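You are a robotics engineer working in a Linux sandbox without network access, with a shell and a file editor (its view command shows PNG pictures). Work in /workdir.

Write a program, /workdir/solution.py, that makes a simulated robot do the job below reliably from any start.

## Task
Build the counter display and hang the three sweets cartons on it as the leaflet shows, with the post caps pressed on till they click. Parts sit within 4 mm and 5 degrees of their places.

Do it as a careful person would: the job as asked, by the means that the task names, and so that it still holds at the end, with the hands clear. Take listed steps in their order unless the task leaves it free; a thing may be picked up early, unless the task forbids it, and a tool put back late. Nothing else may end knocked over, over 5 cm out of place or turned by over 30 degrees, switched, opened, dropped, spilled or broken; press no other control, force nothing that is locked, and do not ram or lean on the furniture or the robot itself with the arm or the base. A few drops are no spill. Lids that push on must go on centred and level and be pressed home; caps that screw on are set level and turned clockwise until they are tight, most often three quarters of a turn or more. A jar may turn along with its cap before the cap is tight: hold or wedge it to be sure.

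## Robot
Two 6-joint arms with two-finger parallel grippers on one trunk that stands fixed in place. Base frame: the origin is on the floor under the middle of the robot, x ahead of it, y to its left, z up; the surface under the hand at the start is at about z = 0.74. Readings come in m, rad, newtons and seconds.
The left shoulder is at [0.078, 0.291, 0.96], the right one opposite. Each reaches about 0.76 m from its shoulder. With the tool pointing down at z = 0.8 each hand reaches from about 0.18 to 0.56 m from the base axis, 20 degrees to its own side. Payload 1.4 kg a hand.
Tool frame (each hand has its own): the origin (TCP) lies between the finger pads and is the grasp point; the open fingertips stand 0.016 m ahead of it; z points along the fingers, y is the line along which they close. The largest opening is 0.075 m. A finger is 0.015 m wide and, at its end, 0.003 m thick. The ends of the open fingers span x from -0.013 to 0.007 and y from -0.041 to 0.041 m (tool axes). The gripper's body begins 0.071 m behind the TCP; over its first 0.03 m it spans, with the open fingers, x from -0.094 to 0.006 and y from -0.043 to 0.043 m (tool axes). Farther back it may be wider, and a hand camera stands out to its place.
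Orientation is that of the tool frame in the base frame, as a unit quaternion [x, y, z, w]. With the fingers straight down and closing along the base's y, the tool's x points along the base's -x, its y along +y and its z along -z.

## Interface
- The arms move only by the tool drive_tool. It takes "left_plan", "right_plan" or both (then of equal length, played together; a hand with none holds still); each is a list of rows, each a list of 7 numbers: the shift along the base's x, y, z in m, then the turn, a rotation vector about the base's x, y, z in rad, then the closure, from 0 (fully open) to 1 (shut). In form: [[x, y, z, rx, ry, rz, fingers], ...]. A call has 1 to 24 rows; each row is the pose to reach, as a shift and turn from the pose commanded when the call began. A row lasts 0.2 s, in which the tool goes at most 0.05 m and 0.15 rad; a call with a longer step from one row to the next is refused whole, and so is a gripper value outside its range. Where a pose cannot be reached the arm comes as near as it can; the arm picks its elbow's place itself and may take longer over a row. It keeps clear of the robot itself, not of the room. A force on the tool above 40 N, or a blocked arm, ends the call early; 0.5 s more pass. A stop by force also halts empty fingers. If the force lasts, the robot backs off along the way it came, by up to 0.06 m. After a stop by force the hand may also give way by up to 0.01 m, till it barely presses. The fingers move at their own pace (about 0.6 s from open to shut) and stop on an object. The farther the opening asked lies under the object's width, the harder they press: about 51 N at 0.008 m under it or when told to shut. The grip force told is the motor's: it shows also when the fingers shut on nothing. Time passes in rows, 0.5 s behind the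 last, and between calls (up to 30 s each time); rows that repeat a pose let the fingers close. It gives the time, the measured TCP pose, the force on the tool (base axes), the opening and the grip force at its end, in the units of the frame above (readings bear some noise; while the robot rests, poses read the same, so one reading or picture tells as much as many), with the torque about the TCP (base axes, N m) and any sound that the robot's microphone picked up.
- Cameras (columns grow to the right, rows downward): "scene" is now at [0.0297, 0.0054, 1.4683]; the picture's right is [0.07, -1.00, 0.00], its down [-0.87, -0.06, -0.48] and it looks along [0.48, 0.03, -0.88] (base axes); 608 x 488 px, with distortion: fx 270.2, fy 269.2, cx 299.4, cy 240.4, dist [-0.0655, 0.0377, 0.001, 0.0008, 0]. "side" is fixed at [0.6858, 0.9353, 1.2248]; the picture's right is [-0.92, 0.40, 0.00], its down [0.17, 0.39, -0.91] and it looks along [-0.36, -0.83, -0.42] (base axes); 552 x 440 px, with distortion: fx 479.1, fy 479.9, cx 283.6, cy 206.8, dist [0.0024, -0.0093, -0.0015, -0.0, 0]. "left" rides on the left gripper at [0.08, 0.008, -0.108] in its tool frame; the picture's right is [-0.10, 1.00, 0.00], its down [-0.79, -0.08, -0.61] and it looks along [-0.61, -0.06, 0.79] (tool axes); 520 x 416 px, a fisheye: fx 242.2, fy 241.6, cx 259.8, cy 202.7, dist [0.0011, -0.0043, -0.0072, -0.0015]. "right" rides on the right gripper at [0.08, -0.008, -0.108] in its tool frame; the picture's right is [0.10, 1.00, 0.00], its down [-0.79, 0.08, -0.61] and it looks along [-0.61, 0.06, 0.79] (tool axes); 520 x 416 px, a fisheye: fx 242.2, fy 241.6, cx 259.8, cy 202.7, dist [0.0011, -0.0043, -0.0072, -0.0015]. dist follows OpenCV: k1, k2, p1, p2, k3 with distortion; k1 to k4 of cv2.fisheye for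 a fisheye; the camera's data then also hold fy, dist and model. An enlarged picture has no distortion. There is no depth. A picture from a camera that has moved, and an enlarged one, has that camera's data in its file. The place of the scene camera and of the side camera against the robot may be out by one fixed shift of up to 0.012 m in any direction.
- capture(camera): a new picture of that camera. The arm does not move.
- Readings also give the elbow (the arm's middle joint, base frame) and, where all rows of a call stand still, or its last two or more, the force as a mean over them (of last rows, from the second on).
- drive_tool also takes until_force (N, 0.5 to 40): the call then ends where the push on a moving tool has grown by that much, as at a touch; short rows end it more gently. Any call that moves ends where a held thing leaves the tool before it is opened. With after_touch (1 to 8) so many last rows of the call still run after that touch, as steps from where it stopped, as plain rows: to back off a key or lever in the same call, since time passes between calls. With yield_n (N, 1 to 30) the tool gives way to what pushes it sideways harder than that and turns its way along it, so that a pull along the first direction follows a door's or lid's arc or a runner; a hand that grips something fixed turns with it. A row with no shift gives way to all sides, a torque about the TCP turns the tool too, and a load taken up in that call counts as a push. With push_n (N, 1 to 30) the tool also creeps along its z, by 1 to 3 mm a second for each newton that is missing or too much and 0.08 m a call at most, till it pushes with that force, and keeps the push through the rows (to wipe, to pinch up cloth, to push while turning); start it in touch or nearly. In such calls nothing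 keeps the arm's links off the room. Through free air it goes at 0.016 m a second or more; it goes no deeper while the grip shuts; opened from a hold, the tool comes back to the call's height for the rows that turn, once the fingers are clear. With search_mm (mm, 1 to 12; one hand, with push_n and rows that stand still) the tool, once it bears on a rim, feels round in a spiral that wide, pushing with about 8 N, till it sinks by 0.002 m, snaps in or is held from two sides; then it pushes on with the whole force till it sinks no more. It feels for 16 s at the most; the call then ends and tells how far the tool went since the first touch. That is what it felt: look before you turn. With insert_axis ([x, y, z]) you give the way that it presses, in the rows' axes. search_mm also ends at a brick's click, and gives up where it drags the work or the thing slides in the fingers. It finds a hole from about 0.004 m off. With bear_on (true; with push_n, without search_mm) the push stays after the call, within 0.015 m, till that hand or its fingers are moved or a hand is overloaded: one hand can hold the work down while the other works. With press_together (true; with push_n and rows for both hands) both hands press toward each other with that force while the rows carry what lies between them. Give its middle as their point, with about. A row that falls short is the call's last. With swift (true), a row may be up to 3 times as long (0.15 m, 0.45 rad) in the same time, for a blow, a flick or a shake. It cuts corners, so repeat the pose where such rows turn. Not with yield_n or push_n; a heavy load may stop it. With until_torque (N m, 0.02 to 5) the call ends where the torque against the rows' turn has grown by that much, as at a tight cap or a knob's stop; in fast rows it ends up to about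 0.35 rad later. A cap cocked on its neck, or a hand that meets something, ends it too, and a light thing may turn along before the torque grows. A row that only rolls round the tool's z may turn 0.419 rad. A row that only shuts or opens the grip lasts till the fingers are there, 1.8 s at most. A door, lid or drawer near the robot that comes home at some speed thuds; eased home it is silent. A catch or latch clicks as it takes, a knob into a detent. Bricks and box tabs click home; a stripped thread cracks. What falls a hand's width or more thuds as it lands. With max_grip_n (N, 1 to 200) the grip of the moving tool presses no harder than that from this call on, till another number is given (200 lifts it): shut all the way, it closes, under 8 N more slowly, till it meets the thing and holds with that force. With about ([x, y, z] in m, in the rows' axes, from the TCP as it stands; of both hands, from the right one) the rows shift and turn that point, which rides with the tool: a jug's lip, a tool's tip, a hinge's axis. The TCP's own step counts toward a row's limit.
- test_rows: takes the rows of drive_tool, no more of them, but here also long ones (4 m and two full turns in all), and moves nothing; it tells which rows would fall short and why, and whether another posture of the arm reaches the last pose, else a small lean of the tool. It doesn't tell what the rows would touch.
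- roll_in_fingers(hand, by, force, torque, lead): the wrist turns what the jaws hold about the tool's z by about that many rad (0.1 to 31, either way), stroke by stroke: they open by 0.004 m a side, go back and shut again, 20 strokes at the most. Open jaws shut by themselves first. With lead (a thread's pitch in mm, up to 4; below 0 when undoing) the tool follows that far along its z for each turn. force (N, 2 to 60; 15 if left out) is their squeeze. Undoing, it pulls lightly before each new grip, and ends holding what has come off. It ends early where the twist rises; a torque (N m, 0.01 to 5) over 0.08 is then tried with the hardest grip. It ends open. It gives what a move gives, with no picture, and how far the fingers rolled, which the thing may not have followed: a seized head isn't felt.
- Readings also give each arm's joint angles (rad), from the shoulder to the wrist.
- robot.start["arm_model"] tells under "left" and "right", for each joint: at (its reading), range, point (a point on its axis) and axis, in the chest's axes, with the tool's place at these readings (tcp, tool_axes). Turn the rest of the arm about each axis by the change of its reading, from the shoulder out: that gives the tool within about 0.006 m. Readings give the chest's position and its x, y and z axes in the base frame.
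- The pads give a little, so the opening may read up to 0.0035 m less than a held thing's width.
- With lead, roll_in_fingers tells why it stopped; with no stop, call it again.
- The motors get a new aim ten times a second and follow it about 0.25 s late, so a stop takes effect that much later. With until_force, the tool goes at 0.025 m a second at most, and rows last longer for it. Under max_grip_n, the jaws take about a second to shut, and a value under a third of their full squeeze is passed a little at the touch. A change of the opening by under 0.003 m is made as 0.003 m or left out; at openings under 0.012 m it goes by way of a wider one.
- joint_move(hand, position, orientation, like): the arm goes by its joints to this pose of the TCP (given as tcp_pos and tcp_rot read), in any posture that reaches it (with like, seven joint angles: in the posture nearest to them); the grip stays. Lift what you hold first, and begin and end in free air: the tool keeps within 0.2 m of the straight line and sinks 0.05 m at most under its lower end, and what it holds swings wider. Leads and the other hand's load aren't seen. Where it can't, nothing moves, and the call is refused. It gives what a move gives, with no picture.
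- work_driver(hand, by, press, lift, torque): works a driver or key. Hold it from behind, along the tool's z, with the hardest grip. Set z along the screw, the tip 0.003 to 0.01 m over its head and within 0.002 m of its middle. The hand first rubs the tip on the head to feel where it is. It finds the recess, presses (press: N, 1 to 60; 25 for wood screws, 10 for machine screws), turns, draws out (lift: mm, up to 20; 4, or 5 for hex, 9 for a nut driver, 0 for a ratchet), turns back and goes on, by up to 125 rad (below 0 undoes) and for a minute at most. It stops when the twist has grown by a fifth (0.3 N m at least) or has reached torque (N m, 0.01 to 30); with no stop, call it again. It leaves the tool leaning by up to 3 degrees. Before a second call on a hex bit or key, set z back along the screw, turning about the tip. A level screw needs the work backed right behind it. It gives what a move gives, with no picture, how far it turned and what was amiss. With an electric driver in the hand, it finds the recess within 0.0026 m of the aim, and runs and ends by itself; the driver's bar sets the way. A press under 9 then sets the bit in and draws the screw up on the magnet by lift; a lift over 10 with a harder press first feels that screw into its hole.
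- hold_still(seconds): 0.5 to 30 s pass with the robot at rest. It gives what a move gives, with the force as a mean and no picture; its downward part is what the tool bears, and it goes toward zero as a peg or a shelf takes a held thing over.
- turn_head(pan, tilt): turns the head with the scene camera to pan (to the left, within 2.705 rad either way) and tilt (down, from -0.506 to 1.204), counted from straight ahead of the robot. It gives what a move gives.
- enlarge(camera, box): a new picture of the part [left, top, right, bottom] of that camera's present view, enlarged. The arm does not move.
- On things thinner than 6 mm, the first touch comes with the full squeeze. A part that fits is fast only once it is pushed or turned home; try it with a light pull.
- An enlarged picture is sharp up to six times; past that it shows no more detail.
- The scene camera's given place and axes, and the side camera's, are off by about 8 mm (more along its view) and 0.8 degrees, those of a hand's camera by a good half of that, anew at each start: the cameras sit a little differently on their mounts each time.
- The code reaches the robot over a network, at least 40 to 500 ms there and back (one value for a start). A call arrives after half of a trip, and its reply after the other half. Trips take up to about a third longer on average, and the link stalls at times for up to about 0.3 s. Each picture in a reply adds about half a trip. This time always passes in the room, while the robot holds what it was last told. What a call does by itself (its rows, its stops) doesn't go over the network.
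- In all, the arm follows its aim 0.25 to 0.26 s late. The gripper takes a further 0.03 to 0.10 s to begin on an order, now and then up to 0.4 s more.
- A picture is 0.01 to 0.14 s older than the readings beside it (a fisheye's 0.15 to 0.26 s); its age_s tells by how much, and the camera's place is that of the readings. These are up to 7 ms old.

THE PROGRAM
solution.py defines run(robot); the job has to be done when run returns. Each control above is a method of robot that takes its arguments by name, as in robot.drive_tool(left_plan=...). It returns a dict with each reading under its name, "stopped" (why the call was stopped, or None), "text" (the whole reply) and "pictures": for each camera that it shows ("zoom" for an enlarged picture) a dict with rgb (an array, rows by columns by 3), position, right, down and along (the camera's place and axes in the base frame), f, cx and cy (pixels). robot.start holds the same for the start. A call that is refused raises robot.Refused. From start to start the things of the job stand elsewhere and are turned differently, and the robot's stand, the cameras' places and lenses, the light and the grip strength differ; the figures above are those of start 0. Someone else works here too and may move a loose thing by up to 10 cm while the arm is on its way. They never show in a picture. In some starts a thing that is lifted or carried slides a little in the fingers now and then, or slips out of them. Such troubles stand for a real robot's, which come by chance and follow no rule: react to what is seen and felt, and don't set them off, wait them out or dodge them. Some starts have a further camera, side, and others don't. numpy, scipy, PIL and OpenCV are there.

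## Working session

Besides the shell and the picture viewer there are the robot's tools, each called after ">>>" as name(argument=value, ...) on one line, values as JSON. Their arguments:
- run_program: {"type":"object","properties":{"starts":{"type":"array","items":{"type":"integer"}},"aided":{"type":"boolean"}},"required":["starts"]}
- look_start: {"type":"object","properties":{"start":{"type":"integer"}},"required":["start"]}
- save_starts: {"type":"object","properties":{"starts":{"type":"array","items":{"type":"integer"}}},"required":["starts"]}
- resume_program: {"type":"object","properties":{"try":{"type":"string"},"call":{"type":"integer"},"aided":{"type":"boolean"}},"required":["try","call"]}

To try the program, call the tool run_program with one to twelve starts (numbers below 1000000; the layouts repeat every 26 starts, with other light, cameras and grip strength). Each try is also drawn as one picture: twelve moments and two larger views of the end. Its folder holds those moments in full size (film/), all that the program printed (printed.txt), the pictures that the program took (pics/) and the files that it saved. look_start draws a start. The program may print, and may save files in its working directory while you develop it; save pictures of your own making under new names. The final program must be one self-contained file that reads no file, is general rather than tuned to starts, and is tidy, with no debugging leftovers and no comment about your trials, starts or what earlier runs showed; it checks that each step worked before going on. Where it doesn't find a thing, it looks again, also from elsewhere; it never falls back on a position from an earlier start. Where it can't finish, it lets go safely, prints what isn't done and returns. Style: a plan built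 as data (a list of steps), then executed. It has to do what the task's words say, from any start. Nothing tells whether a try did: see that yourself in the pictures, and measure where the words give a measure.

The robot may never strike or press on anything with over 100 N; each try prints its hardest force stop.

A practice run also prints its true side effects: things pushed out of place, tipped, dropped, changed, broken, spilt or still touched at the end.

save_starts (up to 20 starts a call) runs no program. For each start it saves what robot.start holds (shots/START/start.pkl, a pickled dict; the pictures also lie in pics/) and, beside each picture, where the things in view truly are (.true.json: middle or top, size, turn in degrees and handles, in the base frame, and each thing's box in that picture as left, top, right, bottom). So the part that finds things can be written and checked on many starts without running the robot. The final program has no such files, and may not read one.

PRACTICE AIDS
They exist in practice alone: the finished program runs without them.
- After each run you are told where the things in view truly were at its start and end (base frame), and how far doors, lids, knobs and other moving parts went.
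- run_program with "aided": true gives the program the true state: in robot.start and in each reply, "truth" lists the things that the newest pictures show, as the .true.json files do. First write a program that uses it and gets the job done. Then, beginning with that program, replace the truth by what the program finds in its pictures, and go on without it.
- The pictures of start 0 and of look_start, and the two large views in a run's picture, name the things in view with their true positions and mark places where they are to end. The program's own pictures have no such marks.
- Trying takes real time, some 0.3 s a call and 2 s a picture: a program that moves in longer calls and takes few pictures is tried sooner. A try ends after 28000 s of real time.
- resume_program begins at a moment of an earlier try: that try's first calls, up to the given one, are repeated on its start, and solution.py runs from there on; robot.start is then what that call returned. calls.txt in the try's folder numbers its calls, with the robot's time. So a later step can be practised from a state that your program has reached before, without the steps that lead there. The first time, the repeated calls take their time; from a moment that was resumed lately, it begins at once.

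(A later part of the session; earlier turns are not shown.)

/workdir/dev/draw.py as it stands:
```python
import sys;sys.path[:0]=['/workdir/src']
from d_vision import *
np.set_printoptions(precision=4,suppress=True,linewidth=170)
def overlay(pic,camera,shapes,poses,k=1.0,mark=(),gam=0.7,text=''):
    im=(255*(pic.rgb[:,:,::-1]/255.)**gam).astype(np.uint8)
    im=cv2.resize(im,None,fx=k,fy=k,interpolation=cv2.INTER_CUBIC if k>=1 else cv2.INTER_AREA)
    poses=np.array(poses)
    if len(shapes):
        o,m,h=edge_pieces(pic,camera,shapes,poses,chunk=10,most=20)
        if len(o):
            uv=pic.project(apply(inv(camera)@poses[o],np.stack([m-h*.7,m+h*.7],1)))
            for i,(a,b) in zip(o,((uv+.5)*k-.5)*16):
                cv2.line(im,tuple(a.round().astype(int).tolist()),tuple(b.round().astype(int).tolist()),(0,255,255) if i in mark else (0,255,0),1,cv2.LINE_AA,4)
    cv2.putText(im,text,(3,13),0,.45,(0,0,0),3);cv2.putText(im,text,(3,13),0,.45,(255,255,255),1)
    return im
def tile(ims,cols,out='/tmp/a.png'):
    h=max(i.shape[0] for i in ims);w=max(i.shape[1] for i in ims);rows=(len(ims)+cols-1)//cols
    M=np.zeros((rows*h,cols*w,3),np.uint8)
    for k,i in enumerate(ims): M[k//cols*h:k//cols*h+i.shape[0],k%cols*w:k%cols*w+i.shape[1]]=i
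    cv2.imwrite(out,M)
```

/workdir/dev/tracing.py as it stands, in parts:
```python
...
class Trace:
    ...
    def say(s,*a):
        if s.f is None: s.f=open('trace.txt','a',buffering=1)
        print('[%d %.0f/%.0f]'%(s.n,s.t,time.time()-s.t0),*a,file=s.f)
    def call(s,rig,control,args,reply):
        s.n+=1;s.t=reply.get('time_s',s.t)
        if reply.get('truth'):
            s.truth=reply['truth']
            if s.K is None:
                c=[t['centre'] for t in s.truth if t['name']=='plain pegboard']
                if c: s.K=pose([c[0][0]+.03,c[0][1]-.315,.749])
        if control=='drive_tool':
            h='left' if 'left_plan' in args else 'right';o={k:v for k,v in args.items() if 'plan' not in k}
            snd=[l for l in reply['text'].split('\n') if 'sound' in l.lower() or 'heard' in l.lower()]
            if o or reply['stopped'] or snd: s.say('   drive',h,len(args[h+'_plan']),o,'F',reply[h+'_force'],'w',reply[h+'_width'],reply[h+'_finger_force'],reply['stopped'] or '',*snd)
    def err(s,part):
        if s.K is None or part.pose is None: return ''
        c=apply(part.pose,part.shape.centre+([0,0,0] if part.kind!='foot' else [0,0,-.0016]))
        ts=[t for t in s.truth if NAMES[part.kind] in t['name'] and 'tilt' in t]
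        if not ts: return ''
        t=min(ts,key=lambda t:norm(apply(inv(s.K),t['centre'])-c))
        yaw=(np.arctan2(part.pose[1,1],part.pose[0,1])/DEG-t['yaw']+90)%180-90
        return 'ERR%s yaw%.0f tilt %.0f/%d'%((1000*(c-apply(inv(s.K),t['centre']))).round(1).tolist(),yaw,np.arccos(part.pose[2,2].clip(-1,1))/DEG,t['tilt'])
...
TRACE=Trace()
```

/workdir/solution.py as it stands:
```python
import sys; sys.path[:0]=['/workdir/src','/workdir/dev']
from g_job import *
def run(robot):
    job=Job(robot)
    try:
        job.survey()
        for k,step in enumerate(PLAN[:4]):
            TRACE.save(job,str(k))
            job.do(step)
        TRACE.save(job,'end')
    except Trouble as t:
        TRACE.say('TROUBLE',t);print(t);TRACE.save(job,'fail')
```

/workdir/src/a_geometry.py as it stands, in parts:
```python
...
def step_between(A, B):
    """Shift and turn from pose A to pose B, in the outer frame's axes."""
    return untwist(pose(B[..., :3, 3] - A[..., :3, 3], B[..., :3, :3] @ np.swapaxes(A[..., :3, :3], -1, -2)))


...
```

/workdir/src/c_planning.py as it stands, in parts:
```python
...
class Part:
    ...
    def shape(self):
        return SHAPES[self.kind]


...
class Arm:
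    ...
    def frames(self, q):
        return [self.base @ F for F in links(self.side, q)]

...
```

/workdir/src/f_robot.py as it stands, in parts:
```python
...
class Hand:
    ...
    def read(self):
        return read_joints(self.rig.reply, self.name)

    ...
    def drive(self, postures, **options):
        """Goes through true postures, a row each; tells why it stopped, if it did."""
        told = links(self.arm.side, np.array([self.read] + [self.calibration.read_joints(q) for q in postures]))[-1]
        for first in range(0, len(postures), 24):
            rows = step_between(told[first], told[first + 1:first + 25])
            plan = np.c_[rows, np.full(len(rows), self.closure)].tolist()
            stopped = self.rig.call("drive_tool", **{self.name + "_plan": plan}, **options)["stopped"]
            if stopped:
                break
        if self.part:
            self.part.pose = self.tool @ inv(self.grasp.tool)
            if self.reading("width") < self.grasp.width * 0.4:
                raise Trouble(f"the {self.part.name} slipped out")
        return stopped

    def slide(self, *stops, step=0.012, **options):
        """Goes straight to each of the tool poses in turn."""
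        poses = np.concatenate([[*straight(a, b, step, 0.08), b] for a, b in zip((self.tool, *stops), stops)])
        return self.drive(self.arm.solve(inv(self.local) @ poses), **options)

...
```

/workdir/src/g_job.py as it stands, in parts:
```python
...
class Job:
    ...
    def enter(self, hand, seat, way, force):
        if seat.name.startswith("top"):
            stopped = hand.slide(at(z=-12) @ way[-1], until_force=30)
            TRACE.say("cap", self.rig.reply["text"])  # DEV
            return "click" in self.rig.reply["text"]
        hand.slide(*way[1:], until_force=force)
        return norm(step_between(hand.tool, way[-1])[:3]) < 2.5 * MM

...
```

```bash
cd /workdir/runs/009_start27; cut -c1-260 trace.txt
```

```text
[11 6/13] found red carton [-170.0, 110.0, 48.0] ERR[0.1, 0.2, -0.2] yaw-0 tilt 0/0 0.87*0.64(t0) 0.65*0.65(t158) 0.72*0.40(t96)
[11 6/13] found yellow carton [-114.0, -166.0, 49.0] ERR[-0.4, 0.2, 1.2] yaw-1 tilt 0/0 0.80*0.62(t0) 0.84*0.44(t154) 0.77*0.44(t171)
[11 6/13] found pink carton [-45.0, -527.0, 8.0] ERR[-0.3, -0.2, 0.4] yaw-0 tilt 90/90 0.88*0.56(t90) 0.60*0.23(t93) 0.75*0.16(t174)
[11 6/15] found cap [-177.0, -127.0, 8.0] ERR[0.1, -0.0, -0.3] yaw-1 tilt 0/0 0.95*0.67(t0) 0.94*0.62(t176) 0.93*0.54(t68)
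[11 6/16] found cap [-166.0, 347.0, 7.0] ERR[0.4, 0.5, -0.7] yaw-1 tilt 1/0 0.90*0.51(t1) 0.91*0.45(t5) 0.89*0.46(t178)
[13 16/19] look006 l m0.39/316 cam[7.9 5.5 -0.1 -0.6 -0.2 0.2]
[15 18/21] look007 l m0.44/197 cam[-2.1 -0.5 0.1 0.1 0.3 0.3]
[17 20/23] look008 l m0.43/248 cam[0.5 -3.1 -0.9 -0.1 0.1 -0.0]
[19 24/26] look009 l m0.45/163 cam[0.0 2.5 1.8 -0.1 -0.1 -0.3]
[22 32/31] look010 r m0.50/209 cam[11.1 -4.6 4.0 -4.4 -2.0 -1.7]
[24 34/33] look011 r m0.51/249 cam[3.7 -0.2 0.7 0.2 -0.4 -0.1]
[26 37/35] look012 r m0.51/228 cam[1.2 -0.8 -0.1 -0.4 0.2 -0.0]
[28 40/37] look013 r m0.54/240 cam[-1.0 -0.4 0.0 0.3 0.6 0.2]
[29 46/42] found red carton [-170.0, 110.0, 48.0] ERR[-0.0, 0.1, 0.3] yaw-0 tilt 0/0 0.73*0.54(t0)
[29 46/43] found yellow carton [-114.0, -166.0, 47.0] ERR[0.4, -0.1, -0.8] yaw-1 tilt 0/0 0.69*0.59(t0) 0.69*0.59(t0)
[29 46/43] found pink carton [-45.0, -527.0, 9.0] ERR[-0.1, -0.2, 0.6] yaw0 tilt 89/90 0.82*0.56(t89) 0.74*0.19(t93) 0.74*0.17(t81)
[29 46/44] found cap [-177.0, -127.0, 8.0] ERR[0.0, 0.0, 0.0] yaw-1 tilt 2/0 0.92*0.60(t2) 0.91*0.52(t177) 0.85*0.36(t11)
[29 46/45] found cap [-166.0, 346.0, 9.0] ERR[-0.1, -0.4, 1.2] yaw-1 tilt 4/0 0.89*0.53(t4) 0.88*0.43(t179) 0.87*0.38(t83)
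[29 46/45] STATE 0 call 29
[29 46/45] leg post 1.6 right at [-5.0, 0.0, 167.0] z [0.97, 0.0, -0.26] w24 -> socket 0 [25.0, 120.0, 10.0]
[32 54/50] look019 r m0.67/240 cam[0.1 -0.3 -1.2 -0.1 0.2 0.2] | post q0.74 d[-1.2 0.6 -0.1 -0.2 -0.4 -1.2] ERR[-1.2, 0.6, -0.1] yaw-1 tilt 0/0
[34 57/53]    drive right 5 {'until_force': 15} F [-0.9, -0.1, 1.4] w 0.0369 0.1 
[38 61/55]    drive right 1 {'max_grip_n': 50.0} F [0.1, -0.1, -0.2] w 0.0239 54.5 
[41 63/59] look020 r m0.64/304 cam[1.6 -0.9 -0.1 -0.1 0.2 -0.0] | post q0.63 d[0.1 0.5 -0.7 -0.1 -0.4 -1.2] ERR[-0.6, 0.4, -0.1] yaw-1 tilt 2/2
[43 67/63] look021 r m0.59/72 cam[0.4 -1.9 -1.8 0.1 0.1 -0.1] | post q0.57 d[0.2 -0.1 -0.0 0.0 -0.0 -0.0] ERR[-0.7, -0.5, -3.0] yaw-1 tilt 1/1 | foot q0.00 d[0.0 0.0 0.0 0.0 0.0 0.0] ERR[-0.0, 0.0, 0.0] yaw0 tilt 0/0
[47 73/69]    drive right 6 {'until_force': 10} F [0.9, 1.5, -0.5] w 0.0239 54.3 
[49 75/72] look022 r m0.62/72 cam[-0.8 1.3 2.6 -0.1 -0.2 0.0] | post q0.60 d[-0.5 0.1 0.0 0.1 0.4 -0.1] ERR[0.5, -0.8, 0.1] yaw-2 tilt 0/1 | foot q0.00 d[0.0 0.0 0.0 0.0 0.0 0.0] ERR[-0.0, 0.0, 0.0] yaw0 tilt 0/0
[53 81/77]    drive right 6 {'until_force': 14} F [0.3, 0.1, -1.2] w 0.0236 54.3 
[55 83/80] look023 r m0.59/77 cam[0.6 1.3 -0.2 -0.0 -0.0 0.2] | post q0.61 d[-0.0 0.0 -0.0 0.0 0.4 0.1] ERR[-1.0, 0.3, 0.2] yaw-2 tilt 1/1 | foot q0.00 d[0.0 0.0 0.0 0.0 0.0 0.0] ERR[-0.0, 0.0, 0.0] yaw0 tilt 0/0
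[59 86/84] look024 r m0.61/69 cam[-0.0 0.3 0.4 -0.0 -0.0 0.0] | post q0.58 d[-0.2 -0.0 -0.1 0.0 -0.2 0.0] ERR[0.9, -0.6, -0.2] yaw-1 tilt 0/0 | foot q0.00 d[0.0 0.0 0.0 0.0 0.0 0.0] ERR[-0.0, 0.0, 0.0] yaw0 tilt 0/0
[63 92/89]    drive right 6 {'until_force': 18} F [-1.0, -2.4, -1.8] w 0.0236 54.4 
[68 95/93] look025 r m0.65/229 cam[-0.8 -0.1 0.7 -0.3 0.0 -0.2] | post q0.67 d[-0.1 -0.1 0.2 0.1 -0.1 -0.6] ERR[-0.1, -0.1, 0.2] yaw-2 tilt 0/0
[68 95/93] STATE 1 call 68
[68 95/93] leg post 1.1 right at [-4.0, 0.0, 148.0] z [0.87, 0.0, -0.5] w24 -> socket 1 [25.0, -120.0, 10.0]
[71 101/98] look026 r m0.75/188 cam[1.2 0.3 0.6 0.1 0.2 0.3] | post q0.75 d[-0.2 -0.3 0.1 -0.0 -0.2 -1.5] ERR[-0.2, -0.3, 0.1] yaw-2 tilt 0/0
[73 105/99]    drive right 5 {'until_force': 15} F [-1.0, 0.0, 0.6] w 0.0369 0.1 
[77 109/101]    drive right 1 {'max_grip_n': 50.0} F [0.7, -0.4, 0.4] w 0.0239 54.2 
[81 110/105] look027 r m0.67/293 cam[0.4 -0.8 0.3 0.1 0.1 0.1] | post q0.66 d[0.2 1.1 -1.0 0.2 -0.2 -0.1] ERR[-0.1, -0.4, 0.3] yaw-1 tilt 2/2
[84 114/110] look028 r m0.60/163 cam[-0.6 0.8 0.2 -0.0 0.0 0.2] | post q0.62 d[0.1 -0.2 0.0 -0.0 0.2 -0.8] ERR[-0.5, -0.4, 1.1] yaw-1 tilt 0/0 | foot q0.60 d[0.2 -0.2 -0.3 0.0 0.1 0.0] ERR[0.2, -0.2, -0.2] yaw0 tilt 0/0
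[88 120/115]    drive right 6 {'until_force': 10} F [-1.6, 0.5, 0.3] w 0.0236 53.6 
[90 122/118] look029 r m0.62/97 cam[-1.0 0.7 0.8 0.1 -0.1 0.1] | post q0.61 d[0.4 0.0 -0.2 0.0 0.1 -0.2] ERR[0.2, -0.7, 0.0] yaw-1 tilt 0/0 | foot q0.36 d[-0.1 0.0 -0.1 -0.0 0.0 0.0] ERR[0.0, -0.2, -0.4] yaw0 tilt 0/0
[94 125/122] look030 r m0.61/97 cam[0.1 0.9 -0.6 0.0 0.2 0.2] | post q0.61 d[0.2 -0.0 -0.1 0.0 0.2 -0.1] ERR[0.9, -0.9, 0.3] yaw-2 tilt 0/0 | foot q0.22 d[-0.0 0.0 -0.0 -0.0 0.0 0.0] ERR[0.0, -0.2, -0.4] yaw0 tilt 0/0
[98 132/127]    drive right 6 {'until_force': 14} F [-2.6, -0.4, 2.6] w 0.0236 54.2 
[100 133/130] look031 r m0.62/97 cam[-0.7 0.9 0.5 0.0 -0.0 0.1] | post q0.61 d[-1.1 0.0 0.3 -0.0 0.5 0.2] ERR[-0.7, -0.3, 0.2] yaw-1 tilt 1/1 | foot q0.36 d[-0.0 0.0 -0.0 0.0 0.0 -0.0] ERR[0.0, -0.2, -0.4] yaw0 tilt 0/0
[104 137/134] look032 r m0.60/93 cam[-0.2 0.1 0.4 0.0 0.0 0.1] | post q0.59 d[0.3 -0.0 -0.1 0.0 -0.0 -0.2] ERR[-0.1, -0.3, 0.3] yaw-1 tilt 0/0 | foot q0.22 d[-0.1 0.0 -0.1 -0.0 0.0 0.0] ERR[-0.1, -0.2, -0.5] yaw0 tilt 0/0
[108 143/139]    drive right 6 {'until_force': 18} F [0.6, -0.7, -1.6] w 0.0236 53.6 
[112 146/143] look033 r m0.70/258 cam[-1.3 -0.3 0.5 -0.0 -0.0 0.1] | post q0.76 d[-0.1 -0.2 1.0 0.1 -0.1 -0.2] ERR[0.0, -0.3, 0.4] yaw-0 tilt 0/0
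[112 146/143] STATE 2 call 112
[112 146/145] leg plain pegboard 6.7 left at [0.0, 33.0, 63.0] z [0.0, -0.26, -0.97] w6 -> air [-115.0, -72.0, 295.0]
[117 156/151] look034 l m0.51/537 cam[-0.6 0.5 1.6 0.1 -0.3 0.0] | plain q0.57 d[-0.3 -0.6 0.6 0.0 -0.1 -0.0] ERR[-0.3, -0.6, 0.6] yaw-0 tilt 0/0
[119 160/153]    drive left 4 {'until_force': 15} F [1.4, 0.8, -1.4] w 0.0194 0.0 
[120 161/153]    drive left 1 {'max_grip_n': 50.0} F [-1.0, -1.0, 0.1] w 0.0053 53.9 
[124 163/157] look035 l m0.55/711 cam[-1.6 -2.2 0.4 -0.2 0.1 0.2] | plain q0.56 d[-0.0 0.9 -0.2 -0.2 -0.4 0.1] ERR[0.6, 0.1, 0.5] yaw0 tilt 1/0
[129 174/169] look036 l m0.52/795 cam[-0.5 -1.0 0.3 0.1 -0.2 0.2] | plain q0.57 d[0.1 0.6 -1.2 0.1 0.4 0.1] ERR[-1.0, 0.1, 0.4] yaw0 tilt 58/57
[133 179/175] look037 r m0.41/360 cam[0.5 -0.7 -2.0 0.1 0.5 -0.6] | plain q0.46 d[-0.5 0.9 0.9 -0.3 -0.3 -0.2] ERR[-1.2, -0.5, 0.7] yaw0 tilt 57/57
[135 183/178]    drive right 5 {'until_force': 15} F [-0.3, -2.3, 3.6] w 0.0749 0.0 
[139 187/181]    drive right 1 {'max_grip_n': 25.0} F [0.9, 0.8, 1.9] w 0.0695 21.6 
[146 198/190] look038 r m0.55/574 cam[-0.6 -0.3 2.0 -0.2 0.1 -0.1] | plain q0.46 d[1.7 4.3 1.9 0.3 -0.9 0.7] ERR[-0.9, -0.4, 0.6] yaw-0 tilt 57/57
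[146 198/190] leg plain pegboard 0.9 right at [-4.0, -5.0, 34.0] z [0.99, -0.01, -0.14] w70 -> grooves plain [25.0, 0.0, 45.0]
[151 205/197] look039 r m0.58/241 cam[1.0 -0.9 -0.5 -0.3 0.1 0.1] | plain q0.71 d[-0.2 0.4 -0.1 0.0 -0.7 0.4] ERR[-0.6, -1.5, 1.3] yaw1 tilt 1/2 | post q0.45 d[0.4 0.1 -0.1 -0.1 0.2 0.4] ERR[0.3, -0.1, 0.1] yaw-1 tilt 0/0 | post q0.45 d[0.2 -1.0 -0.3 0.4 0.1 -
[157 209/202] look040 r m0.58/248 cam[-0.2 -0.9 -3.1 0.1 0.1 0.1] | plain q0.70 d[-0.5 -0.4 0.1 -0.1 0.1 -0.1] ERR[-1.0, -1.5, 1.4] yaw0 tilt 0/1 | post q0.48 d[0.0 0.1 -0.1 0.0 0.0 0.2] ERR[0.3, -0.0, 0.0] yaw-1 tilt 0/0 | post q0.42 d[-0.1 0.2 -0.3 -0.1 -0.1
[161 216/207]    drive right 21 {'until_force': 10} F [-1.1, -0.3, 0.0] w 0.0695 21.6 stopped in row 6 (right hand): the force on the tool changed by as much as was asked; the commanded pose now lies on the row's line, as far along as the tool got
[165 218/211] look041 r m0.56/243 cam[-0.0 -0.3 -1.7 0.1 -0.0 -0.0] | plain q0.64 d[0.1 0.7 -0.3 -0.4 0.4 -0.7] ERR[0.0, -0.9, 1.2] yaw0 tilt 3/4 | post q0.42 d[-0.5 -0.2 -0.1 0.1 -0.2 -0.2] ERR[-0.2, -0.2, -0.1] yaw-0 tilt 0/0 | post q0.43 d[0.6 -0.7 -0.0 0.2
[171 221/215] look042 r m0.57/249 cam[0.4 -0.1 -1.4 0.1 0.0 0.0] | plain q0.71 d[0.3 -0.0 0.1 0.0 0.2 -0.1] ERR[-0.6, -0.9, 0.9] yaw1 tilt 0/1 | post q0.40 d[0.0 0.1 0.0 -0.0 -0.1 -0.1] ERR[-0.1, -0.2, -0.0] yaw-0 tilt 0/0 | post q0.45 d[0.2 -0.2 -0.4 0.1 0.0 
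[175 235/226]    drive right 21 {'until_force': 14} F [0.7, -0.1, -0.3] w 0.0695 20.9 
[179 240/233] look043 r m0.57/248 cam[0.4 -0.3 -0.6 -0.0 0.1 0.0] | plain q0.67 d[0.5 0.0 0.0 0.3 -0.7 -0.4] ERR[-0.7, -0.6, 0.7] yaw1 tilt 0/1 | post q0.40 d[-0.3 -0.2 0.2 0.1 -0.3 0.0] ERR[-0.5, -0.4, 0.1] yaw-0 tilt 1/0 | post q0.46 d[-0.1 -0.4 -0.1 0.1 0.1
[185 244/237] look044 r m0.57/248 cam[2.0 -0.1 -0.0 0.0 -0.1 0.0] | plain q0.70 d[0.3 1.4 -0.0 0.0 -0.0 -0.2] ERR[0.9, 0.0, -0.9] yaw0 tilt 1/1 | post q0.37 d[0.2 0.1 0.2 0.0 0.0 0.0] ERR[-0.3, -0.3, 0.3] yaw-0 tilt 1/0 | post q0.48 d[0.7 -0.5 -0.0 0.2 0.3 -0.
[189 257/248]    drive right 20 {'until_force': 18} F [-0.1, 1.1, 0.4] w 0.0695 20.7 
[193 262/254] look045 r m0.56/256 cam[-0.0 0.0 0.6 -0.1 0.1 0.0] | plain q0.61 d[0.6 0.5 0.0 0.2 -0.8 -0.5] ERR[-0.4, 0.7, 0.3] yaw1 tilt 1/0 | post q0.40 d[-0.2 -0.1 0.0 0.0 -0.1 -0.0] ERR[-0.5, -0.4, 0.3] yaw-0 tilt 1/0 | post q0.47 d[-0.3 -0.1 0.1 -0.0 -0.1
[199 266/259] look046 r m0.58/252 cam[0.5 -0.2 -0.1 -0.0 0.1 0.1] | plain q0.72 d[-0.1 -1.9 -0.0 0.0 -0.2 0.1] ERR[-0.2, -0.8, 0.6] yaw1 tilt 0/1 | post q0.33 d[-0.2 -0.1 0.0 0.0 -0.1 0.0] ERR[-0.7, -0.5, 0.3] yaw-0 tilt 1/0 | post q0.47 d[0.0 0.2 -0.3 -0.1 0.
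[203 279/270]    drive right 21 {'until_force': 22} F [1.1, 0.7, 0.4] w 0.0692 26.4 
[204 284/275] TROUBLE the plain pegboard does not go into place
[204 284/275] STATE fail call 204
```

View /workdir/runs/009_start27/film.png

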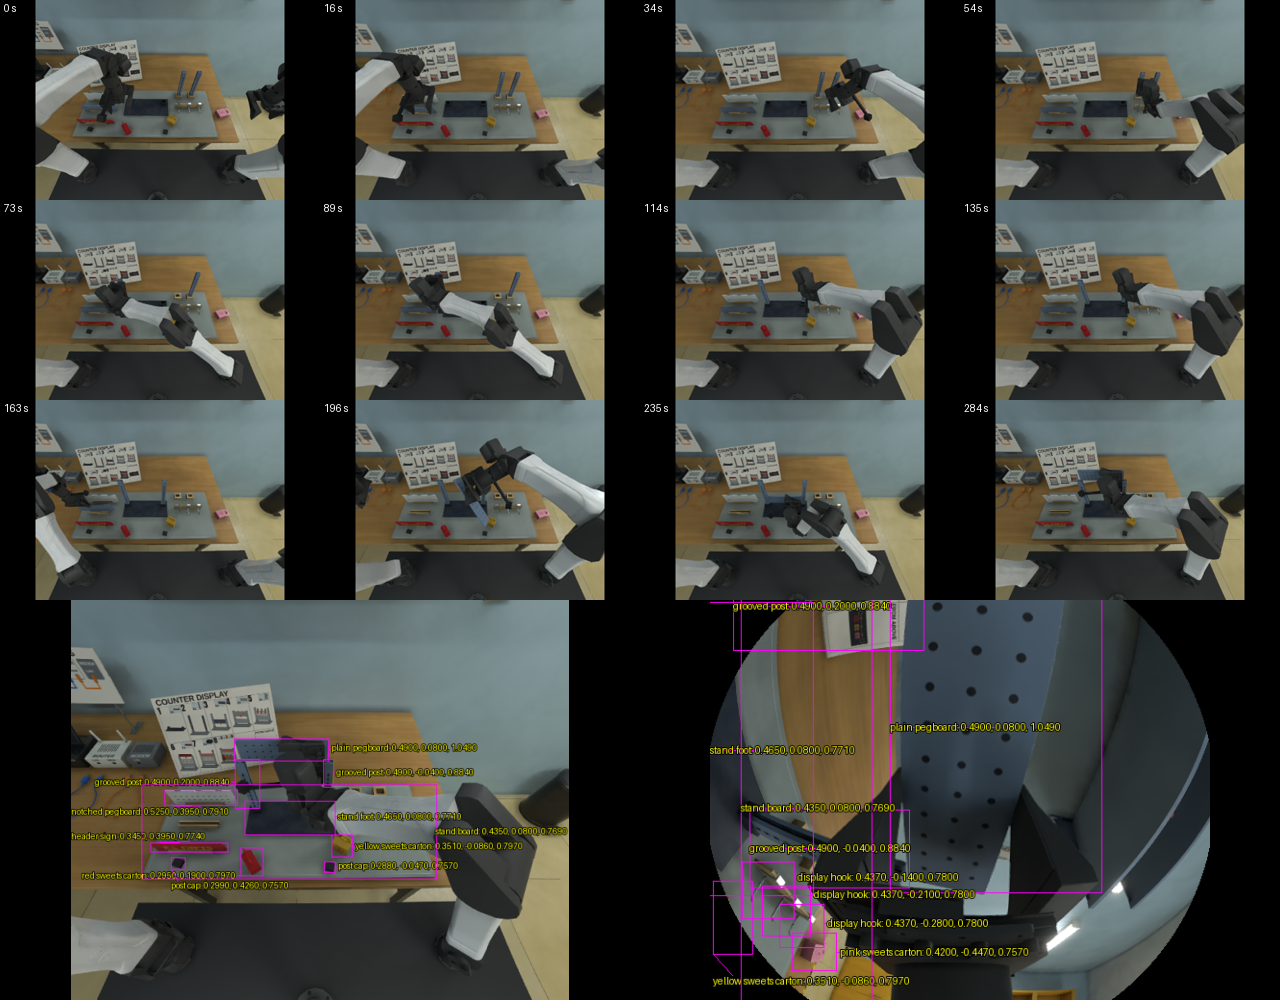

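```bash
cd /workdir/runs/009_start27; sed -n 44,50p calls.txt | cut -c1-400; ls looks | tail -5; ls pics | tail -3; python - <<'E'
import cv2,numpy as np
ims=[cv2.imread('looks/%03d.jpg'%k) for k in (21,39)]
w=max(i.shape[1] for i in ims);M=np.vstack([np.pad(i,((0,0),(0,w-i.shape[1]),(0,0))) for i in ims])
cv2.imwrite('/tmp/a.png',cv2.resize(M,None,fx=.7,fy=.7,interpolation=cv2.INTER_AREA))
E
```

```text
44 68.1 s drive_tool
45 69.2 s drive_tool
46 70.2 s drive_tool
47 73.2 s drive_tool
48 75.0 s drive_tool
49 75.1 s capture
50 76.3 s drive_tool
044.pkl
045.jpg
045.pkl
046.jpg
046.pkl
229_zoom.png
230_zoom.json
230_zoom.png
```

View /tmp/a.png

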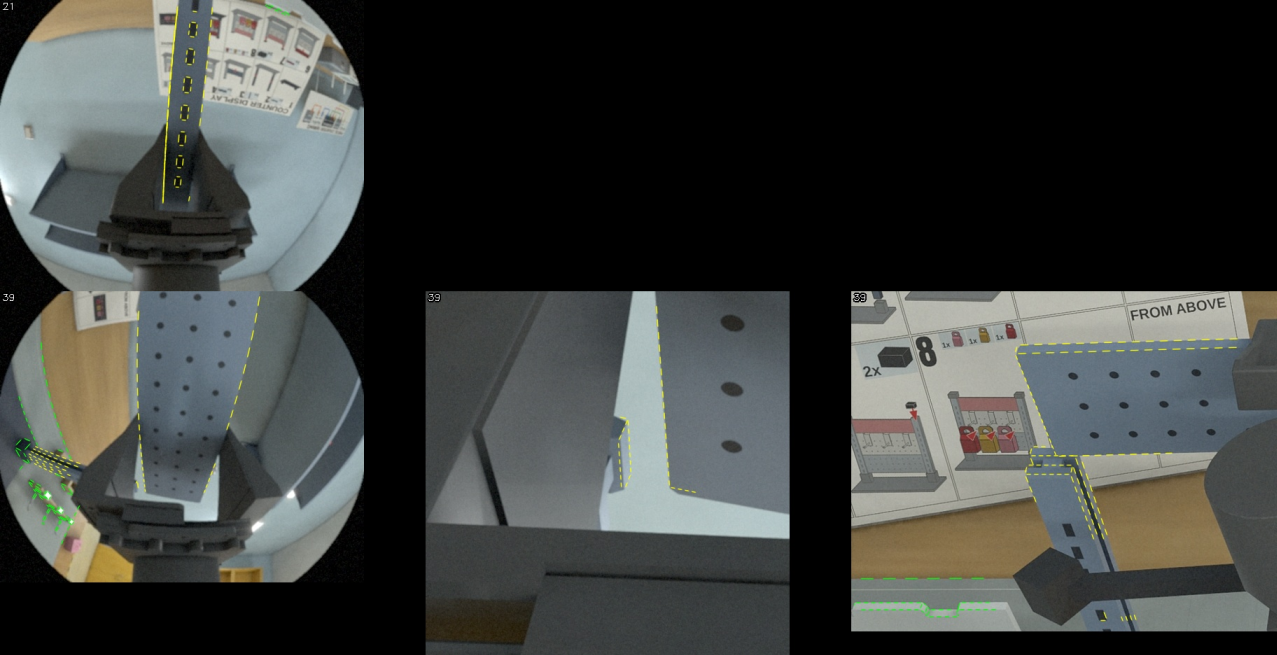

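```bash
cd /workdir; python - <<'E'
p='dev/tracing.py';s=open(p).read()
s=s.replace("        if reply.get('truth'):","        with open('replies.pkl','ab') as f: pickle.dump((s.n,control,args,{k:v for k,v in reply.items() if k!='pictures'},{c:{k:v for k,v in d.items() if k!='rgb'} for c,d in reply.get('pictures',{}).items()}),f)\n        if reply.get('truth'):")
s=s.replace("    def err(s,part):","""    def drove(s,hand,postures,options):
        s.last=step_between(hand.arm.frames(postures[-1])[-1],hand.arm.frames(hand.joints)[-1])
        s.say('      miss',hand.name[0],len(postures),(s.last[:3]*1000).round(1).tolist(),(s.last[3:]/DEG).round(1).tolist(),'dq',((hand.joints-postures[-1])/DEG).round(2).tolist())
    def err(s,part):""")
open(p,'w').write(s)
p='src/f_robot.py';s=open(p).read()
s=s.replace("        if self.part:\n            self.part.pose = self.tool @ inv(self.grasp.tool)\n            if self.reading","        TRACE.drove(self, postures, options)  # DEV\n        if self.part:\n            self.part.pose = self.tool @ inv(self.grasp.tool)\n            if self.reading")
open(p,'w').write(s)
p='src/g_job.py';s=open(p).read()
s=s.replace('''        hand.slide(*way[1:], until_force=force)
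        return norm(step_between(hand.tool, way[-1])[:3]) < 2.5 * MM''','''        stopped = hand.slide(*way[1:], until_force=force)
        if not stopped:
            hand.slide(way[-1], until_force=force)
        return not stopped or norm(step_between(hand.tool, way[-1])[:3]) < 2.5 * MM''')
open(p,'w').write(s)
E
sed -i 's/PLAN\[:4\]/PLAN/' solution.py
```

```text
(no output)
```

>>> run_program(starts=[27], aided=true)

```text
start 27: the program ran to its end; ended at 204 s after 154 calls; force stops 0; side effects: none; picture: runs/010_start27/film.png
truly, at the start (base frame, m): grooved post middle [0.56, -0.15, 0.874], turned -90.0 degrees; grooved post middle [0.56, -0.24, 0.874], turned -90.0 degrees; plain pegboard middle [0.435, 0.395, 0.784], turned -90.0 degrees; notched pegboard middle [0.525, 0.395, 0.791], turned -90.0 degrees; header sign middle [0.345, 0.395, 0.774], turned -90.0 degrees; display hook middle [0.438, -0.14, 0.781], turned -90.0 degrees; red sweets carton middle [0.295, 0.19, 0.797], turned 35.0 degrees; display hook middle [0.438, -0.21, 0.781], turned -90.0 degrees; yellow sweets carton middle [0.351, -0.086, 0.797], turned 59.0 degrees; display hook middle [0.438, -0.28, 0.781], turned -90.0 degrees; pink sweets carton middle [0.42, -0.447, 0.757], turned 17.0 degrees; post cap middle [0.299, 0.426, 0.757], turned -103.0 degrees; post cap middle [0.288, -0.047, 0.757], turned -103.0 degrees; stand board middle [0.435, 0.08, 0.769], turned -90.0 degrees; stand foot middle [0.465, 0.08, 0.771], turned -90.0 degrees
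truly, at the end (base frame, m): grooved post middle [0.49, 0.2, 0.884], turned -90.0 degrees; grooved post middle [0.49, -0.04, 0.884], turned -90.0 degrees; plain pegboard middle [0.489, 0.079, 0.829], turned -90.0 degrees; notched pegboard middle [0.525, 0.395, 0.791], turned -90.0 degrees; header sign middle [0.345, 0.395, 0.774], turned -90.0 degrees; display hook middle [0.438, -0.14, 0.781], turned -90.0 degrees; red sweets carton middle [0.295, 0.19, 0.797], turned 35.0 degrees; display hook middle [0.438, -0.21, 0.781], turned -90.0 degrees; yellow sweets carton middle [0.351, -0.086, 0.797], turned 59.0 degrees; display hook middle [0.438, -0.28, 0.781], turned -90.0 degrees; pink sweets carton middle [0.42, -0.447, 0.757], turned 17.0 degrees; post cap middle [0.299, 0.426, 0.757], turned -103.0 degrees; post cap middle [0.288, -0.047, 0.757], turned -103.0 degrees; stand foot middle [0.465, 0.08, 0.771], turned -90.0 degrees; stand board middle [0.435, 0.08, 0.769], turned -90.0 degrees
no free way for the right arm
```

```bash
cd /workdir/runs/010_start27; grep -v found trace.txt | cut -c1-150 | sed -n 18,150p
```

```text
[29 45/46]       miss r 22 [0.1, 0.9, 0.6] [-0.3, 0.1, 0.7] dq [0.24, -0.34, 0.2, -0.1, 0.09, -0.48]
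[29 45/50] STATE 0 call 29
[29 45/50] leg post 1.6 right at [-5.0, 0.0, 167.0] z [0.97, 0.0, -0.26] w24 -> socket 0 [25.0, 120.0, 10.0]
[30 53/54]       miss r 19 [0.0, 0.5, 0.9] [0.0, 0.2, 0.1] dq [0.03, -0.21, -0.27, 0.71, -0.06, 0.13]
[32 53/56] look019 r m0.67/240 cam[0.3 0.9 1.8 -0.1 0.3 0.4] | post q0.74 d[-1.0 0.5 -0.2 -0.2 -0.4 -1.3] ERR[-1.0, 0.5, -0.2] yaw-1 tilt 0/0
[33 55/57]       miss r 2 [-0.1, -0.2, -0.3] [0.2, -0.1, 0.1] dq [-0.1, 0.0, 0.17, -0.26, -0.24, 0.06]
[34 57/59]    drive right 5 {'until_force': 15} F [-0.9, -0.1, 1.4] w 0.0369 0.1 
[34 57/59]       miss r 5 [-0.4, -0.6, -0.3] [0.3, -0.2, -0.4] dq [0.01, 0.03, 0.25, -0.44, 0.3, 0.37]
[35 58/59]       miss r 2 [0.6, 0.1, 0.7] [0.1, -0.3, -0.0] dq [0.01, 0.09, 0.02, -0.44, 0.07, -0.03]
[36 59/60]       miss r 2 [0.3, 0.8, -0.3] [-0.2, 0.3, 0.3] dq [0.01, 0.03, -0.27, 0.48, -0.22, -0.14]
[37 60/61]       miss r 2 [0.9, -1.2, -0.3] [-0.2, 0.3, 0.0] dq [-0.22, 0.03, -0.27, 0.48, -0.22, -0.14]
[38 61/62]    drive right 1 {'max_grip_n': 50.0} F [-0.9, 0.4, -1.1] w 0.0239 54.4 
[39 63/65]       miss r 6 [-3.4, -1.7, -8.1] [-0.6, 1.7, 0.1] dq [-0.08, 0.11, 0.3, 1.35, -0.2, -0.02]
[41 63/66] look020 r m0.63/308 cam[1.1 -0.2 0.4 -0.1 -0.0 0.0] | post q0.62 d[1.2 0.7 0.5 -0.1 -0.8 -1.2] ERR[0.1, -0.2, -0.3] yaw-2 tilt 1/1
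[42 67/72]       miss r 14 [1.5, 0.5, 3.1] [-0.4, -0.5, 0.6] dq [-0.09, -0.44, 0.78, -1.58, -0.31, -1.6]
[43 67/73] look021 r m0.60/74 cam[0.4 -1.5 -1.7 0.1 0.1 -0.1] | post q0.60 d[-0.2 -0.1 -0.1 -0.0 0.2 0.0] ERR[-0.4, -0.5, -2.2] yaw-1 tilt 1/1 | foot 
[44 68/74]       miss r 2 [0.5, 0.2, 0.2] [0.1, -0.4, -0.2] dq [0.04, 0.1, 0.09, -0.6, 0.36, -0.19]
[45 69/75]       miss r 2 [-0.4, -0.5, -1.3] [-0.2, 0.1, -0.2] dq [0.04, 0.1, -0.03, 0.26, 0.19, 0.16]
[46 70/76]       miss r 2 [0.6, 0.1, 2.7] [0.1, -0.0, -0.2] dq [-0.02, 0.61, -1.81, 1.29, 0.19, 0.21]
[47 73/81]    drive right 6 {'until_force': 10} F [0.1, 0.6, -1.0] w 0.0239 53.7 
[47 73/81]       miss r 6 [0.0, -1.0, 0.2] [-0.0, -0.3, -0.1] dq [-0.0, -0.32, 0.8, -0.81, 0.21, -0.28]
[48 74/83]    drive right 2 {'until_force': 10} F [-1.8, -2.5, -2.7] w 0.0239 54.5 
[48 74/83]       miss r 2 [-1.0, 0.6, -0.4] [-0.1, -0.0, 0.1] dq [0.11, -0.03, 0.17, -0.18, 0.04, -0.11]
[50 77/86]       miss r 7 [1.1, 2.8, -0.1] [0.9, -0.2, -0.1] dq [0.0, 0.51, -0.6, -0.49, -0.03, 0.37]
[53 77/88] look022 r m0.65/227 cam[-1.5 0.5 2.3 -0.2 -0.2 -0.2] | post q0.67 d[-0.2 0.0 0.2 0.1 -0.2 -0.8] ERR[-0.2, 0.0, 0.2] yaw-1 tilt 0/0
[53 77/88] STATE 1 call 53
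[53 77/88] leg post 1.0 right at [-4.0, 0.0, 148.0] z [0.87, 0.0, -0.5] w24 -> socket 1 [25.0, -120.0, 10.0]
[54 83/92]       miss r 21 [-0.3, -1.1, 1.8] [0.3, -0.3, -0.4] dq [-0.11, -0.35, 0.23, -0.21, 0.11, 0.34]
[56 83/94] look023 r m0.73/186 cam[1.1 0.1 0.4 0.2 0.2 0.3] | post q0.74 d[-0.4 -0.1 0.0 -0.1 -0.2 -1.4] ERR[-0.4, -0.1, 0.0] yaw-1 tilt 0/0
[57 84/94]       miss r 2 [-1.0, -0.1, -0.7] [-0.1, 0.4, 0.4] dq [-0.11, -0.09, -0.04, 0.49, -0.4, -0.28]
[58 87/96]    drive right 5 {'until_force': 15} F [-1.2, 0.7, 0.4] w 0.0369 0.1 
[58 87/96]       miss r 5 [0.2, -0.2, 1.0] [0.1, -0.3, -0.1] dq [-0.03, -0.11, 0.14, -0.31, 0.01, 0.06]
[59 88/96]       miss r 2 [0.2, 0.6, 0.5] [-0.2, -0.2, -0.2] dq [0.2, 0.0, 0.03, -0.19, 0.41, 0.0]
[60 89/97]       miss r 2 [0.8, -0.1, 1.4] [-0.2, 0.1, -0.2] dq [0.08, 0.0, -0.49, 0.61, 0.35, 0.0]
[61 90/98]       miss r 2 [-0.6, -0.6, -0.9] [0.1, 0.3, 0.1] dq [-0.14, 0.0, 0.03, 0.21, -0.28, 0.0]
[62 91/99]    drive right 1 {'max_grip_n': 50.0} F [0.2, 1.2, 0.7] w 0.0239 53.8 
[63 92/102]       miss r 6 [-5.1, 0.0, -7.8] [-0.2, 1.7, 0.1] dq [0.07, 0.17, 0.34, 1.24, -0.06, -0.01]
[66 92/104] look024 r m0.67/293 cam[-0.5 -0.0 1.0 0.2 0.1 0.1] | post q0.64 d[-0.2 1.1 -0.3 -0.1 -0.4 -0.3] ERR[-0.8, -0.5, -0.2] yaw-1 tilt 1/2
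[67 96/108]       miss r 11 [2.2, -1.3, 0.4] [-0.3, -0.6, 0.5] dq [-0.26, -0.05, 0.5, -1.29, -0.21, -1.1]
[69 96/110] look025 r m0.59/152 cam[0.0 0.4 0.4 -0.1 0.0 0.1] | post q0.61 d[0.9 -0.2 -0.3 0.0 0.2 -0.8] ERR[0.8, -0.3, -0.2] yaw-1 tilt 1/0 | foot q0
[70 98/112]       miss r 2 [0.8, -1.0, 0.5] [-0.1, -0.2, 0.1] dq [-0.15, -0.1, 0.17, -0.35, -0.09, -0.37]
[71 98/113]       miss r 2 [-0.3, -0.3, -0.3] [-0.1, 0.2, 0.0] dq [-0.03, 0.02, -0.12, 0.34, -0.09, 0.04]
[72 100/114]       miss r 2 [-0.2, 0.4, 0.9] [-0.1, 0.2, 0.1] dq [0.03, 0.02, -0.41, 0.62, -0.09, 0.04]
[74 100/116] look026 r m0.58/167 cam[-0.1 0.4 0.8 -0.1 -0.1 0.1] | post q0.63 d[-0.5 -0.0 0.2 -0.0 -0.1 -0.1] ERR[0.3, 0.1, 0.2] yaw-1 tilt 0/0 | foot
[75 101/117]       miss r 2 [-0.8, 0.2, 1.4] [-0.1, 0.0, -0.1] dq [0.12, -0.14, -0.21, 0.48, 0.19, 0.13]
[76 102/118]       miss r 2 [-0.3, 0.5, -0.6] [-0.1, 0.1, -0.1] dq [0.12, 0.15, -0.15, 0.2, 0.19, 0.13]
[77 103/120]       miss r 2 [-0.2, 0.6, -1.5] [0.1, -0.2, 0.1] dq [0.06, 0.04, 0.48, -0.78, -0.04, -0.04]
[78 106/124]    drive right 6 {'until_force': 10} F [0.3, -0.2, 1.0] w 0.0239 54.6 
[78 106/124]       miss r 6 [0.5, -1.5, 2.3] [0.1, -0.6, -0.2] dq [-0.1, -0.41, 0.52, -0.75, 0.21, -0.18]
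[79 107/126]    drive right 2 {'until_force': 10} F [-1.6, -1.0, -1.0] w 0.0239 54.1 
[79 107/126]       miss r 2 [0.8, -0.3, 1.2] [0.0, -0.3, -0.3] dq [0.01, -0.01, -0.11, -0.07, 0.32, 0.04]
[81 110/129]       miss r 7 [1.7, 1.5, -0.1] [0.9, -0.3, 0.2] dq [-0.21, 0.1, 0.29, -1.15, -0.62, 0.1]
[83 110/130] look027 r m0.69/269 cam[-1.2 1.4 0.7 -0.1 0.0 0.3] | post q0.78 d[-0.3 -0.3 0.8 0.1 -0.2 -0.5] ERR[-0.2, -0.4, 0.6] yaw-0 tilt 0/0
[83 110/130] STATE 2 call 83
[83 110/132] leg plain pegboard 6.7 left at [0.0, 33.0, 63.0] z [0.0, -0.26, -0.97] w6 -> air [-115.0, -72.0, 295.0]
[84 117/136]       miss r 21 [0.1, 0.2, 0.7] [-0.3, 0.6, -0.0] dq [0.49, -0.01, -0.14, 0.13, 0.81, 0.27]
[85 120/138]       miss l 11 [0.3, -1.0, 1.4] [0.0, -0.5, 0.1] dq [0.05, -0.59, 0.68, -0.53, -0.22, 0.14]
[88 120/140] look028 l m0.51/539 cam[-1.8 0.7 -0.3 0.1 -0.5 -0.1] | plain q0.56 d[-0.3 -0.6 0.5 0.0 -0.1 0.0] ERR[-0.3, -0.6, 0.5] yaw0 tilt 0/0
[89 122/141]       miss l 2 [-0.3, -0.7, -1.7] [-0.6, 0.4, -0.1] dq [-0.03, 0.74, -0.64, 0.63, -0.28, -0.2]
[90 124/142]    drive left 4 {'until_force': 15} F [0.5, -0.1, -0.4] w 0.0194 0.0 
[90 124/142]       miss l 4 [0.8, 1.0, 0.6] [0.3, 0.1, 0.1] dq [0.02, 0.01, -0.3, 0.15, 0.26, 0.17]
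[91 125/143]       miss l 2 [0.8, 0.2, -0.9] [-0.0, 0.0, 0.0] dq [0.02, 0.3, -0.3, 0.03, -0.02, 0.06]
[92 126/143]       miss l 2 [-0.3, -0.4, -1.1] [-0.1, 0.2, 0.0] dq [0.02, 0.19, -0.02, 0.03, -0.02, 0.06]
[93 127/144]       miss l 2 [-0.8, 0.4, 0.1] [0.2, -0.2, 0.1] dq [-0.09, -0.39, 0.62, -0.48, 0.04, 0.06]
[94 128/145]    drive left 1 {'max_grip_n': 50.0} F [-1.3, 0.3, 0.6] w 0.0053 54.1 
[95 129/147]       miss l 4 [-1.0, 0.5, -0.6] [0.2, -0.2, 0.3] dq [-0.12, -0.49, 0.91, -0.77, 0.04, 0.14]
[98 129/149] look029 l m0.55/722 cam[-0.9 -0.8 0.7 -0.1 -0.1 -0.0] | plain q0.55 d[0.0 1.2 -1.0 -0.0 -0.5 -0.1] ERR[0.6, 0.9, -1.0] yaw0 tilt 1/1
[100 140/160]       miss l 43 [-1.8, -1.8, -1.2] [0.2, -0.1, -0.1] dq [0.42, 0.42, -0.08, -0.02, 0.31, 0.22]
[103 140/163] look030 l m0.52/795 cam[0.6 -0.3 0.5 0.2 -0.3 0.2] | plain q0.59 d[-0.3 -1.2 -0.3 -0.4 0.7 0.4] ERR[-0.3, -0.4, 0.6] yaw-0 tilt 58/58
[104 145/168]       miss r 18 [-1.0, -1.5, -0.5] [-0.3, 0.3, -0.0] dq [-0.1, -0.04, 0.03, 0.49, 0.02, -0.11]
[107 145/171] look031 r m0.52/363 cam[-0.9 -0.1 0.4 -0.0 0.0 -0.1] | plain q0.64 d[0.3 0.2 -0.6 0.2 -0.4 0.1] ERR[-0.0, -0.5, 0.0] yaw-0 tilt 58/58
[108 147/173]       miss r 2 [0.3, -0.1, 1.3] [0.1, -0.4, 0.3] dq [-0.03, -0.02, -0.26, 0.12, -0.08, -0.42]
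[109 150/175]    drive right 5 {'until_force': 15} F [0.3, -2.0, 3.4] w 0.0749 0.0 
[109 150/175]       miss r 5 [-1.7, -2.0, 2.2] [-0.1, 0.4, -0.3] dq [-0.12, -0.38, -0.03, 0.58, -0.0, 0.3]
[110 151/176]       miss r 2 [1.2, 1.1, -1.0] [0.1, 0.0, -0.1] dq [-0.0, 0.25, -0.03, -0.34, -0.06, 0.13]
[111 152/177]       miss r 2 [0.0, 0.7, -2.1] [-0.0, 0.2, -0.0] dq [0.05, 0.14, 0.31, -0.34, -0.06, 0.13]
[112 153/178]       miss r 2 [1.3, 1.1, -0.2] [0.1, -0.1, 0.0] dq [-0.0, 0.25, -0.2, -0.22, -0.06, 0.01]
[113 154/179]    drive right 1 {'max_grip_n': 25.0} F [1.1, 0.3, 1.6] w 0.0695 20.9 
[115 156/182]       miss l 5 [1.9, 0.9, 0.3] [0.0, -0.1, -0.1] dq [-0.39, -0.51, 0.65, -1.24, -0.15, -1.22]
[117 164/189]       miss l 33 [0.4, -0.4, 0.1] [-0.2, 0.2, -0.2] dq [0.19, 0.22, -0.25, 0.29, 0.13, -0.02]
[120 164/191] look032 r m0.55/575 cam[-0.1 0.3 0.4 0.1 -0.2 0.1] | plain q0.56 d[1.5 2.7 0.9 0.5 -1.1 -0.2] ERR[-0.8, 0.1, -0.1] yaw0 tilt 57/57
[120 164/191] leg plain pegboard 0.8 right at [-4.0, -4.0, 34.0] z [0.99, 0.0, -0.14] w70 -> grooves plain [25.0, 0.0, 45.0]
[122 172/197]       miss r 26 [-1.4, -0.2, -2.9] [-0.9, 0.3, 0.4] dq [0.04, -0.15, 0.42, 0.13, -0.22, -0.68]
[125 172/200] look033 r m0.58/240 cam[0.5 -0.1 -0.8 0.1 0.2 0.2] | plain q0.69 d[-0.2 -0.9 -0.1 0.1 -0.5 0.4] ERR[-0.1, -1.3, 0.2] yaw1 tilt 1/1 | pos
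[126 173/201]       miss r 2 [-0.4, 0.4, -0.4] [-0.2, -0.5, 0.1] dq [0.07, 0.15, 0.41, -1.25, 0.1, -0.68]
[127 174/201]       miss r 2 [0.1, 0.6, -0.7] [0.0, 0.2, -0.1] dq [0.07, 0.15, -0.28, 0.47, 0.15, 0.29]
[128 175/202]       miss r 2 [0.3, -0.8, -1.3] [-0.1, 0.3, -0.2] dq [-0.04, 0.03, -0.05, 0.47, 0.1, 0.29]
[131 175/205] look034 r m0.56/244 cam[0.7 -0.3 -1.6 0.2 0.1 0.1] | plain q0.69 d[-0.1 0.0 -0.0 0.0 -0.2 0.1] ERR[-0.2, -0.8, -0.2] yaw1 tilt 0/1 | pos
[132 177/206]       miss r 2 [-0.5, -0.2, 1.3] [0.2, -0.0, -0.1] dq [0.06, -0.16, -0.03, 0.17, 0.14, 0.17]
[133 178/206]       miss r 2 [-0.2, 0.5, 1.0] [0.2, -0.0, 0.0] dq [0.06, -0.04, -0.14, 0.17, 0.02, 0.17]
[134 179/207]       miss r 2 [0.5, -0.4, 0.9] [0.0, -0.0, -0.1] dq [-0.06, -0.04, -0.14, 0.17, 0.02, -0.0]
[135 182/210]    drive right 21 {'until_force': 10} F [-0.2, 0.8, 0.0] w 0.0699 23.8 stopped in row 5 (right hand): the force on the tool changed by a
[135 182/210]       miss r 21 [1.8, 2.7, 215.6] [2.6, -4.6, -0.3] dq [-0.05, -31.07, -1.62, 25.63, 0.7, -2.77]
[136 183/212]       miss r 3 [-0.3, -0.4, -8.2] [-1.4, 1.3, 0.2] dq [-0.06, 0.25, -0.14, 1.88, -0.27, 0.11]
[139 183/214] look035 r m0.56/239 cam[-0.1 0.0 -1.8 0.2 0.0 0.1] | plain q0.66 d[0.1 -0.8 -0.3 -2.4 0.2 -1.1] ERR[0.2, -0.9, -0.4] yaw1 tilt 4/5 | pos
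[140 185/216]       miss r 2 [0.7, 0.9, 0.7] [-0.0, 0.2, 0.2] dq [-0.07, 0.05, -0.4, 0.51, -0.31, 0.05]
[141 186/217]       miss r 2 [0.3, -1.1, 0.1] [0.1, -0.0, -0.2] dq [-0.07, -0.07, 0.12, -0.06, 0.09, 0.05]
[142 187/218]       miss r 2 [-0.1, -0.7, -0.7] [-0.2, 0.1, -0.1] dq [-0.02, -0.07, 0.11, 0.11, 0.09, -0.06]
[145 187/220] look036 r m0.58/238 cam[0.7 0.3 -0.1 0.0 0.0 0.1] | plain q0.69 d[0.0 0.1 0.0 -0.0 0.0 -0.1] ERR[0.8, -0.9, -0.1] yaw1 tilt 0/1 | post q
[146 189/221]       miss r 2 [-0.7, 0.1, 0.1] [-0.2, 0.1, -0.1] dq [0.12, -0.1, -0.11, 0.48, 0.22, 0.08]
[147 190/222]       miss r 2 [0.3, 0.2, 0.0] [0.1, -0.2, -0.0] dq [0.0, 0.13, 0.06, -0.49, 0.05, -0.15]
[148 200/235]    drive right 21 {'until_force': 14} F [1.1, 0.9, 0.1] w 0.0699 23.5 
[148 200/235]       miss r 21 [-0.1, -0.4, 3.4] [0.6, -0.5, 0.1] dq [-0.04, -0.15, 0.32, -1.0, -0.09, -0.04]
[149 201/237]    drive right 2 {'until_force': 14} F [-0.3, -0.3, 0.1] w 0.0699 23.3 
[149 201/237]       miss r 2 [0.1, 0.2, 0.4] [0.2, -0.1, 0.2] dq [-0.04, 0.02, 0.03, -0.2, -0.21, 0.07]
[151 204/239]       miss r 7 [-0.3, -0.5, -1.7] [-0.3, 0.1, 0.1] dq [-0.04, 0.14, 0.09, -0.03, -0.11, -0.13]
[154 204/242] look037 r m0.67/244 cam[-0.8 1.0 0.1 -0.1 0.0 -0.1] | plain q0.73 d[-0.8 -0.0 0.4 0.1 -0.3 0.2] ERR[0.2, 0.8, 0.2] yaw0 tilt 0/0
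[154 204/242] STATE 3 call 154
[154 204/242] leg notched pegboard 1.2 left at [-2.0, 35.0, 92.0] z [0.77, 0.0, -0.64] w49 -> grooves notched [25.0, 0.0, 115.0]
[154 204/253] TROUBLE no free way for the right arm
[154 204/253] STATE fail call 154
```

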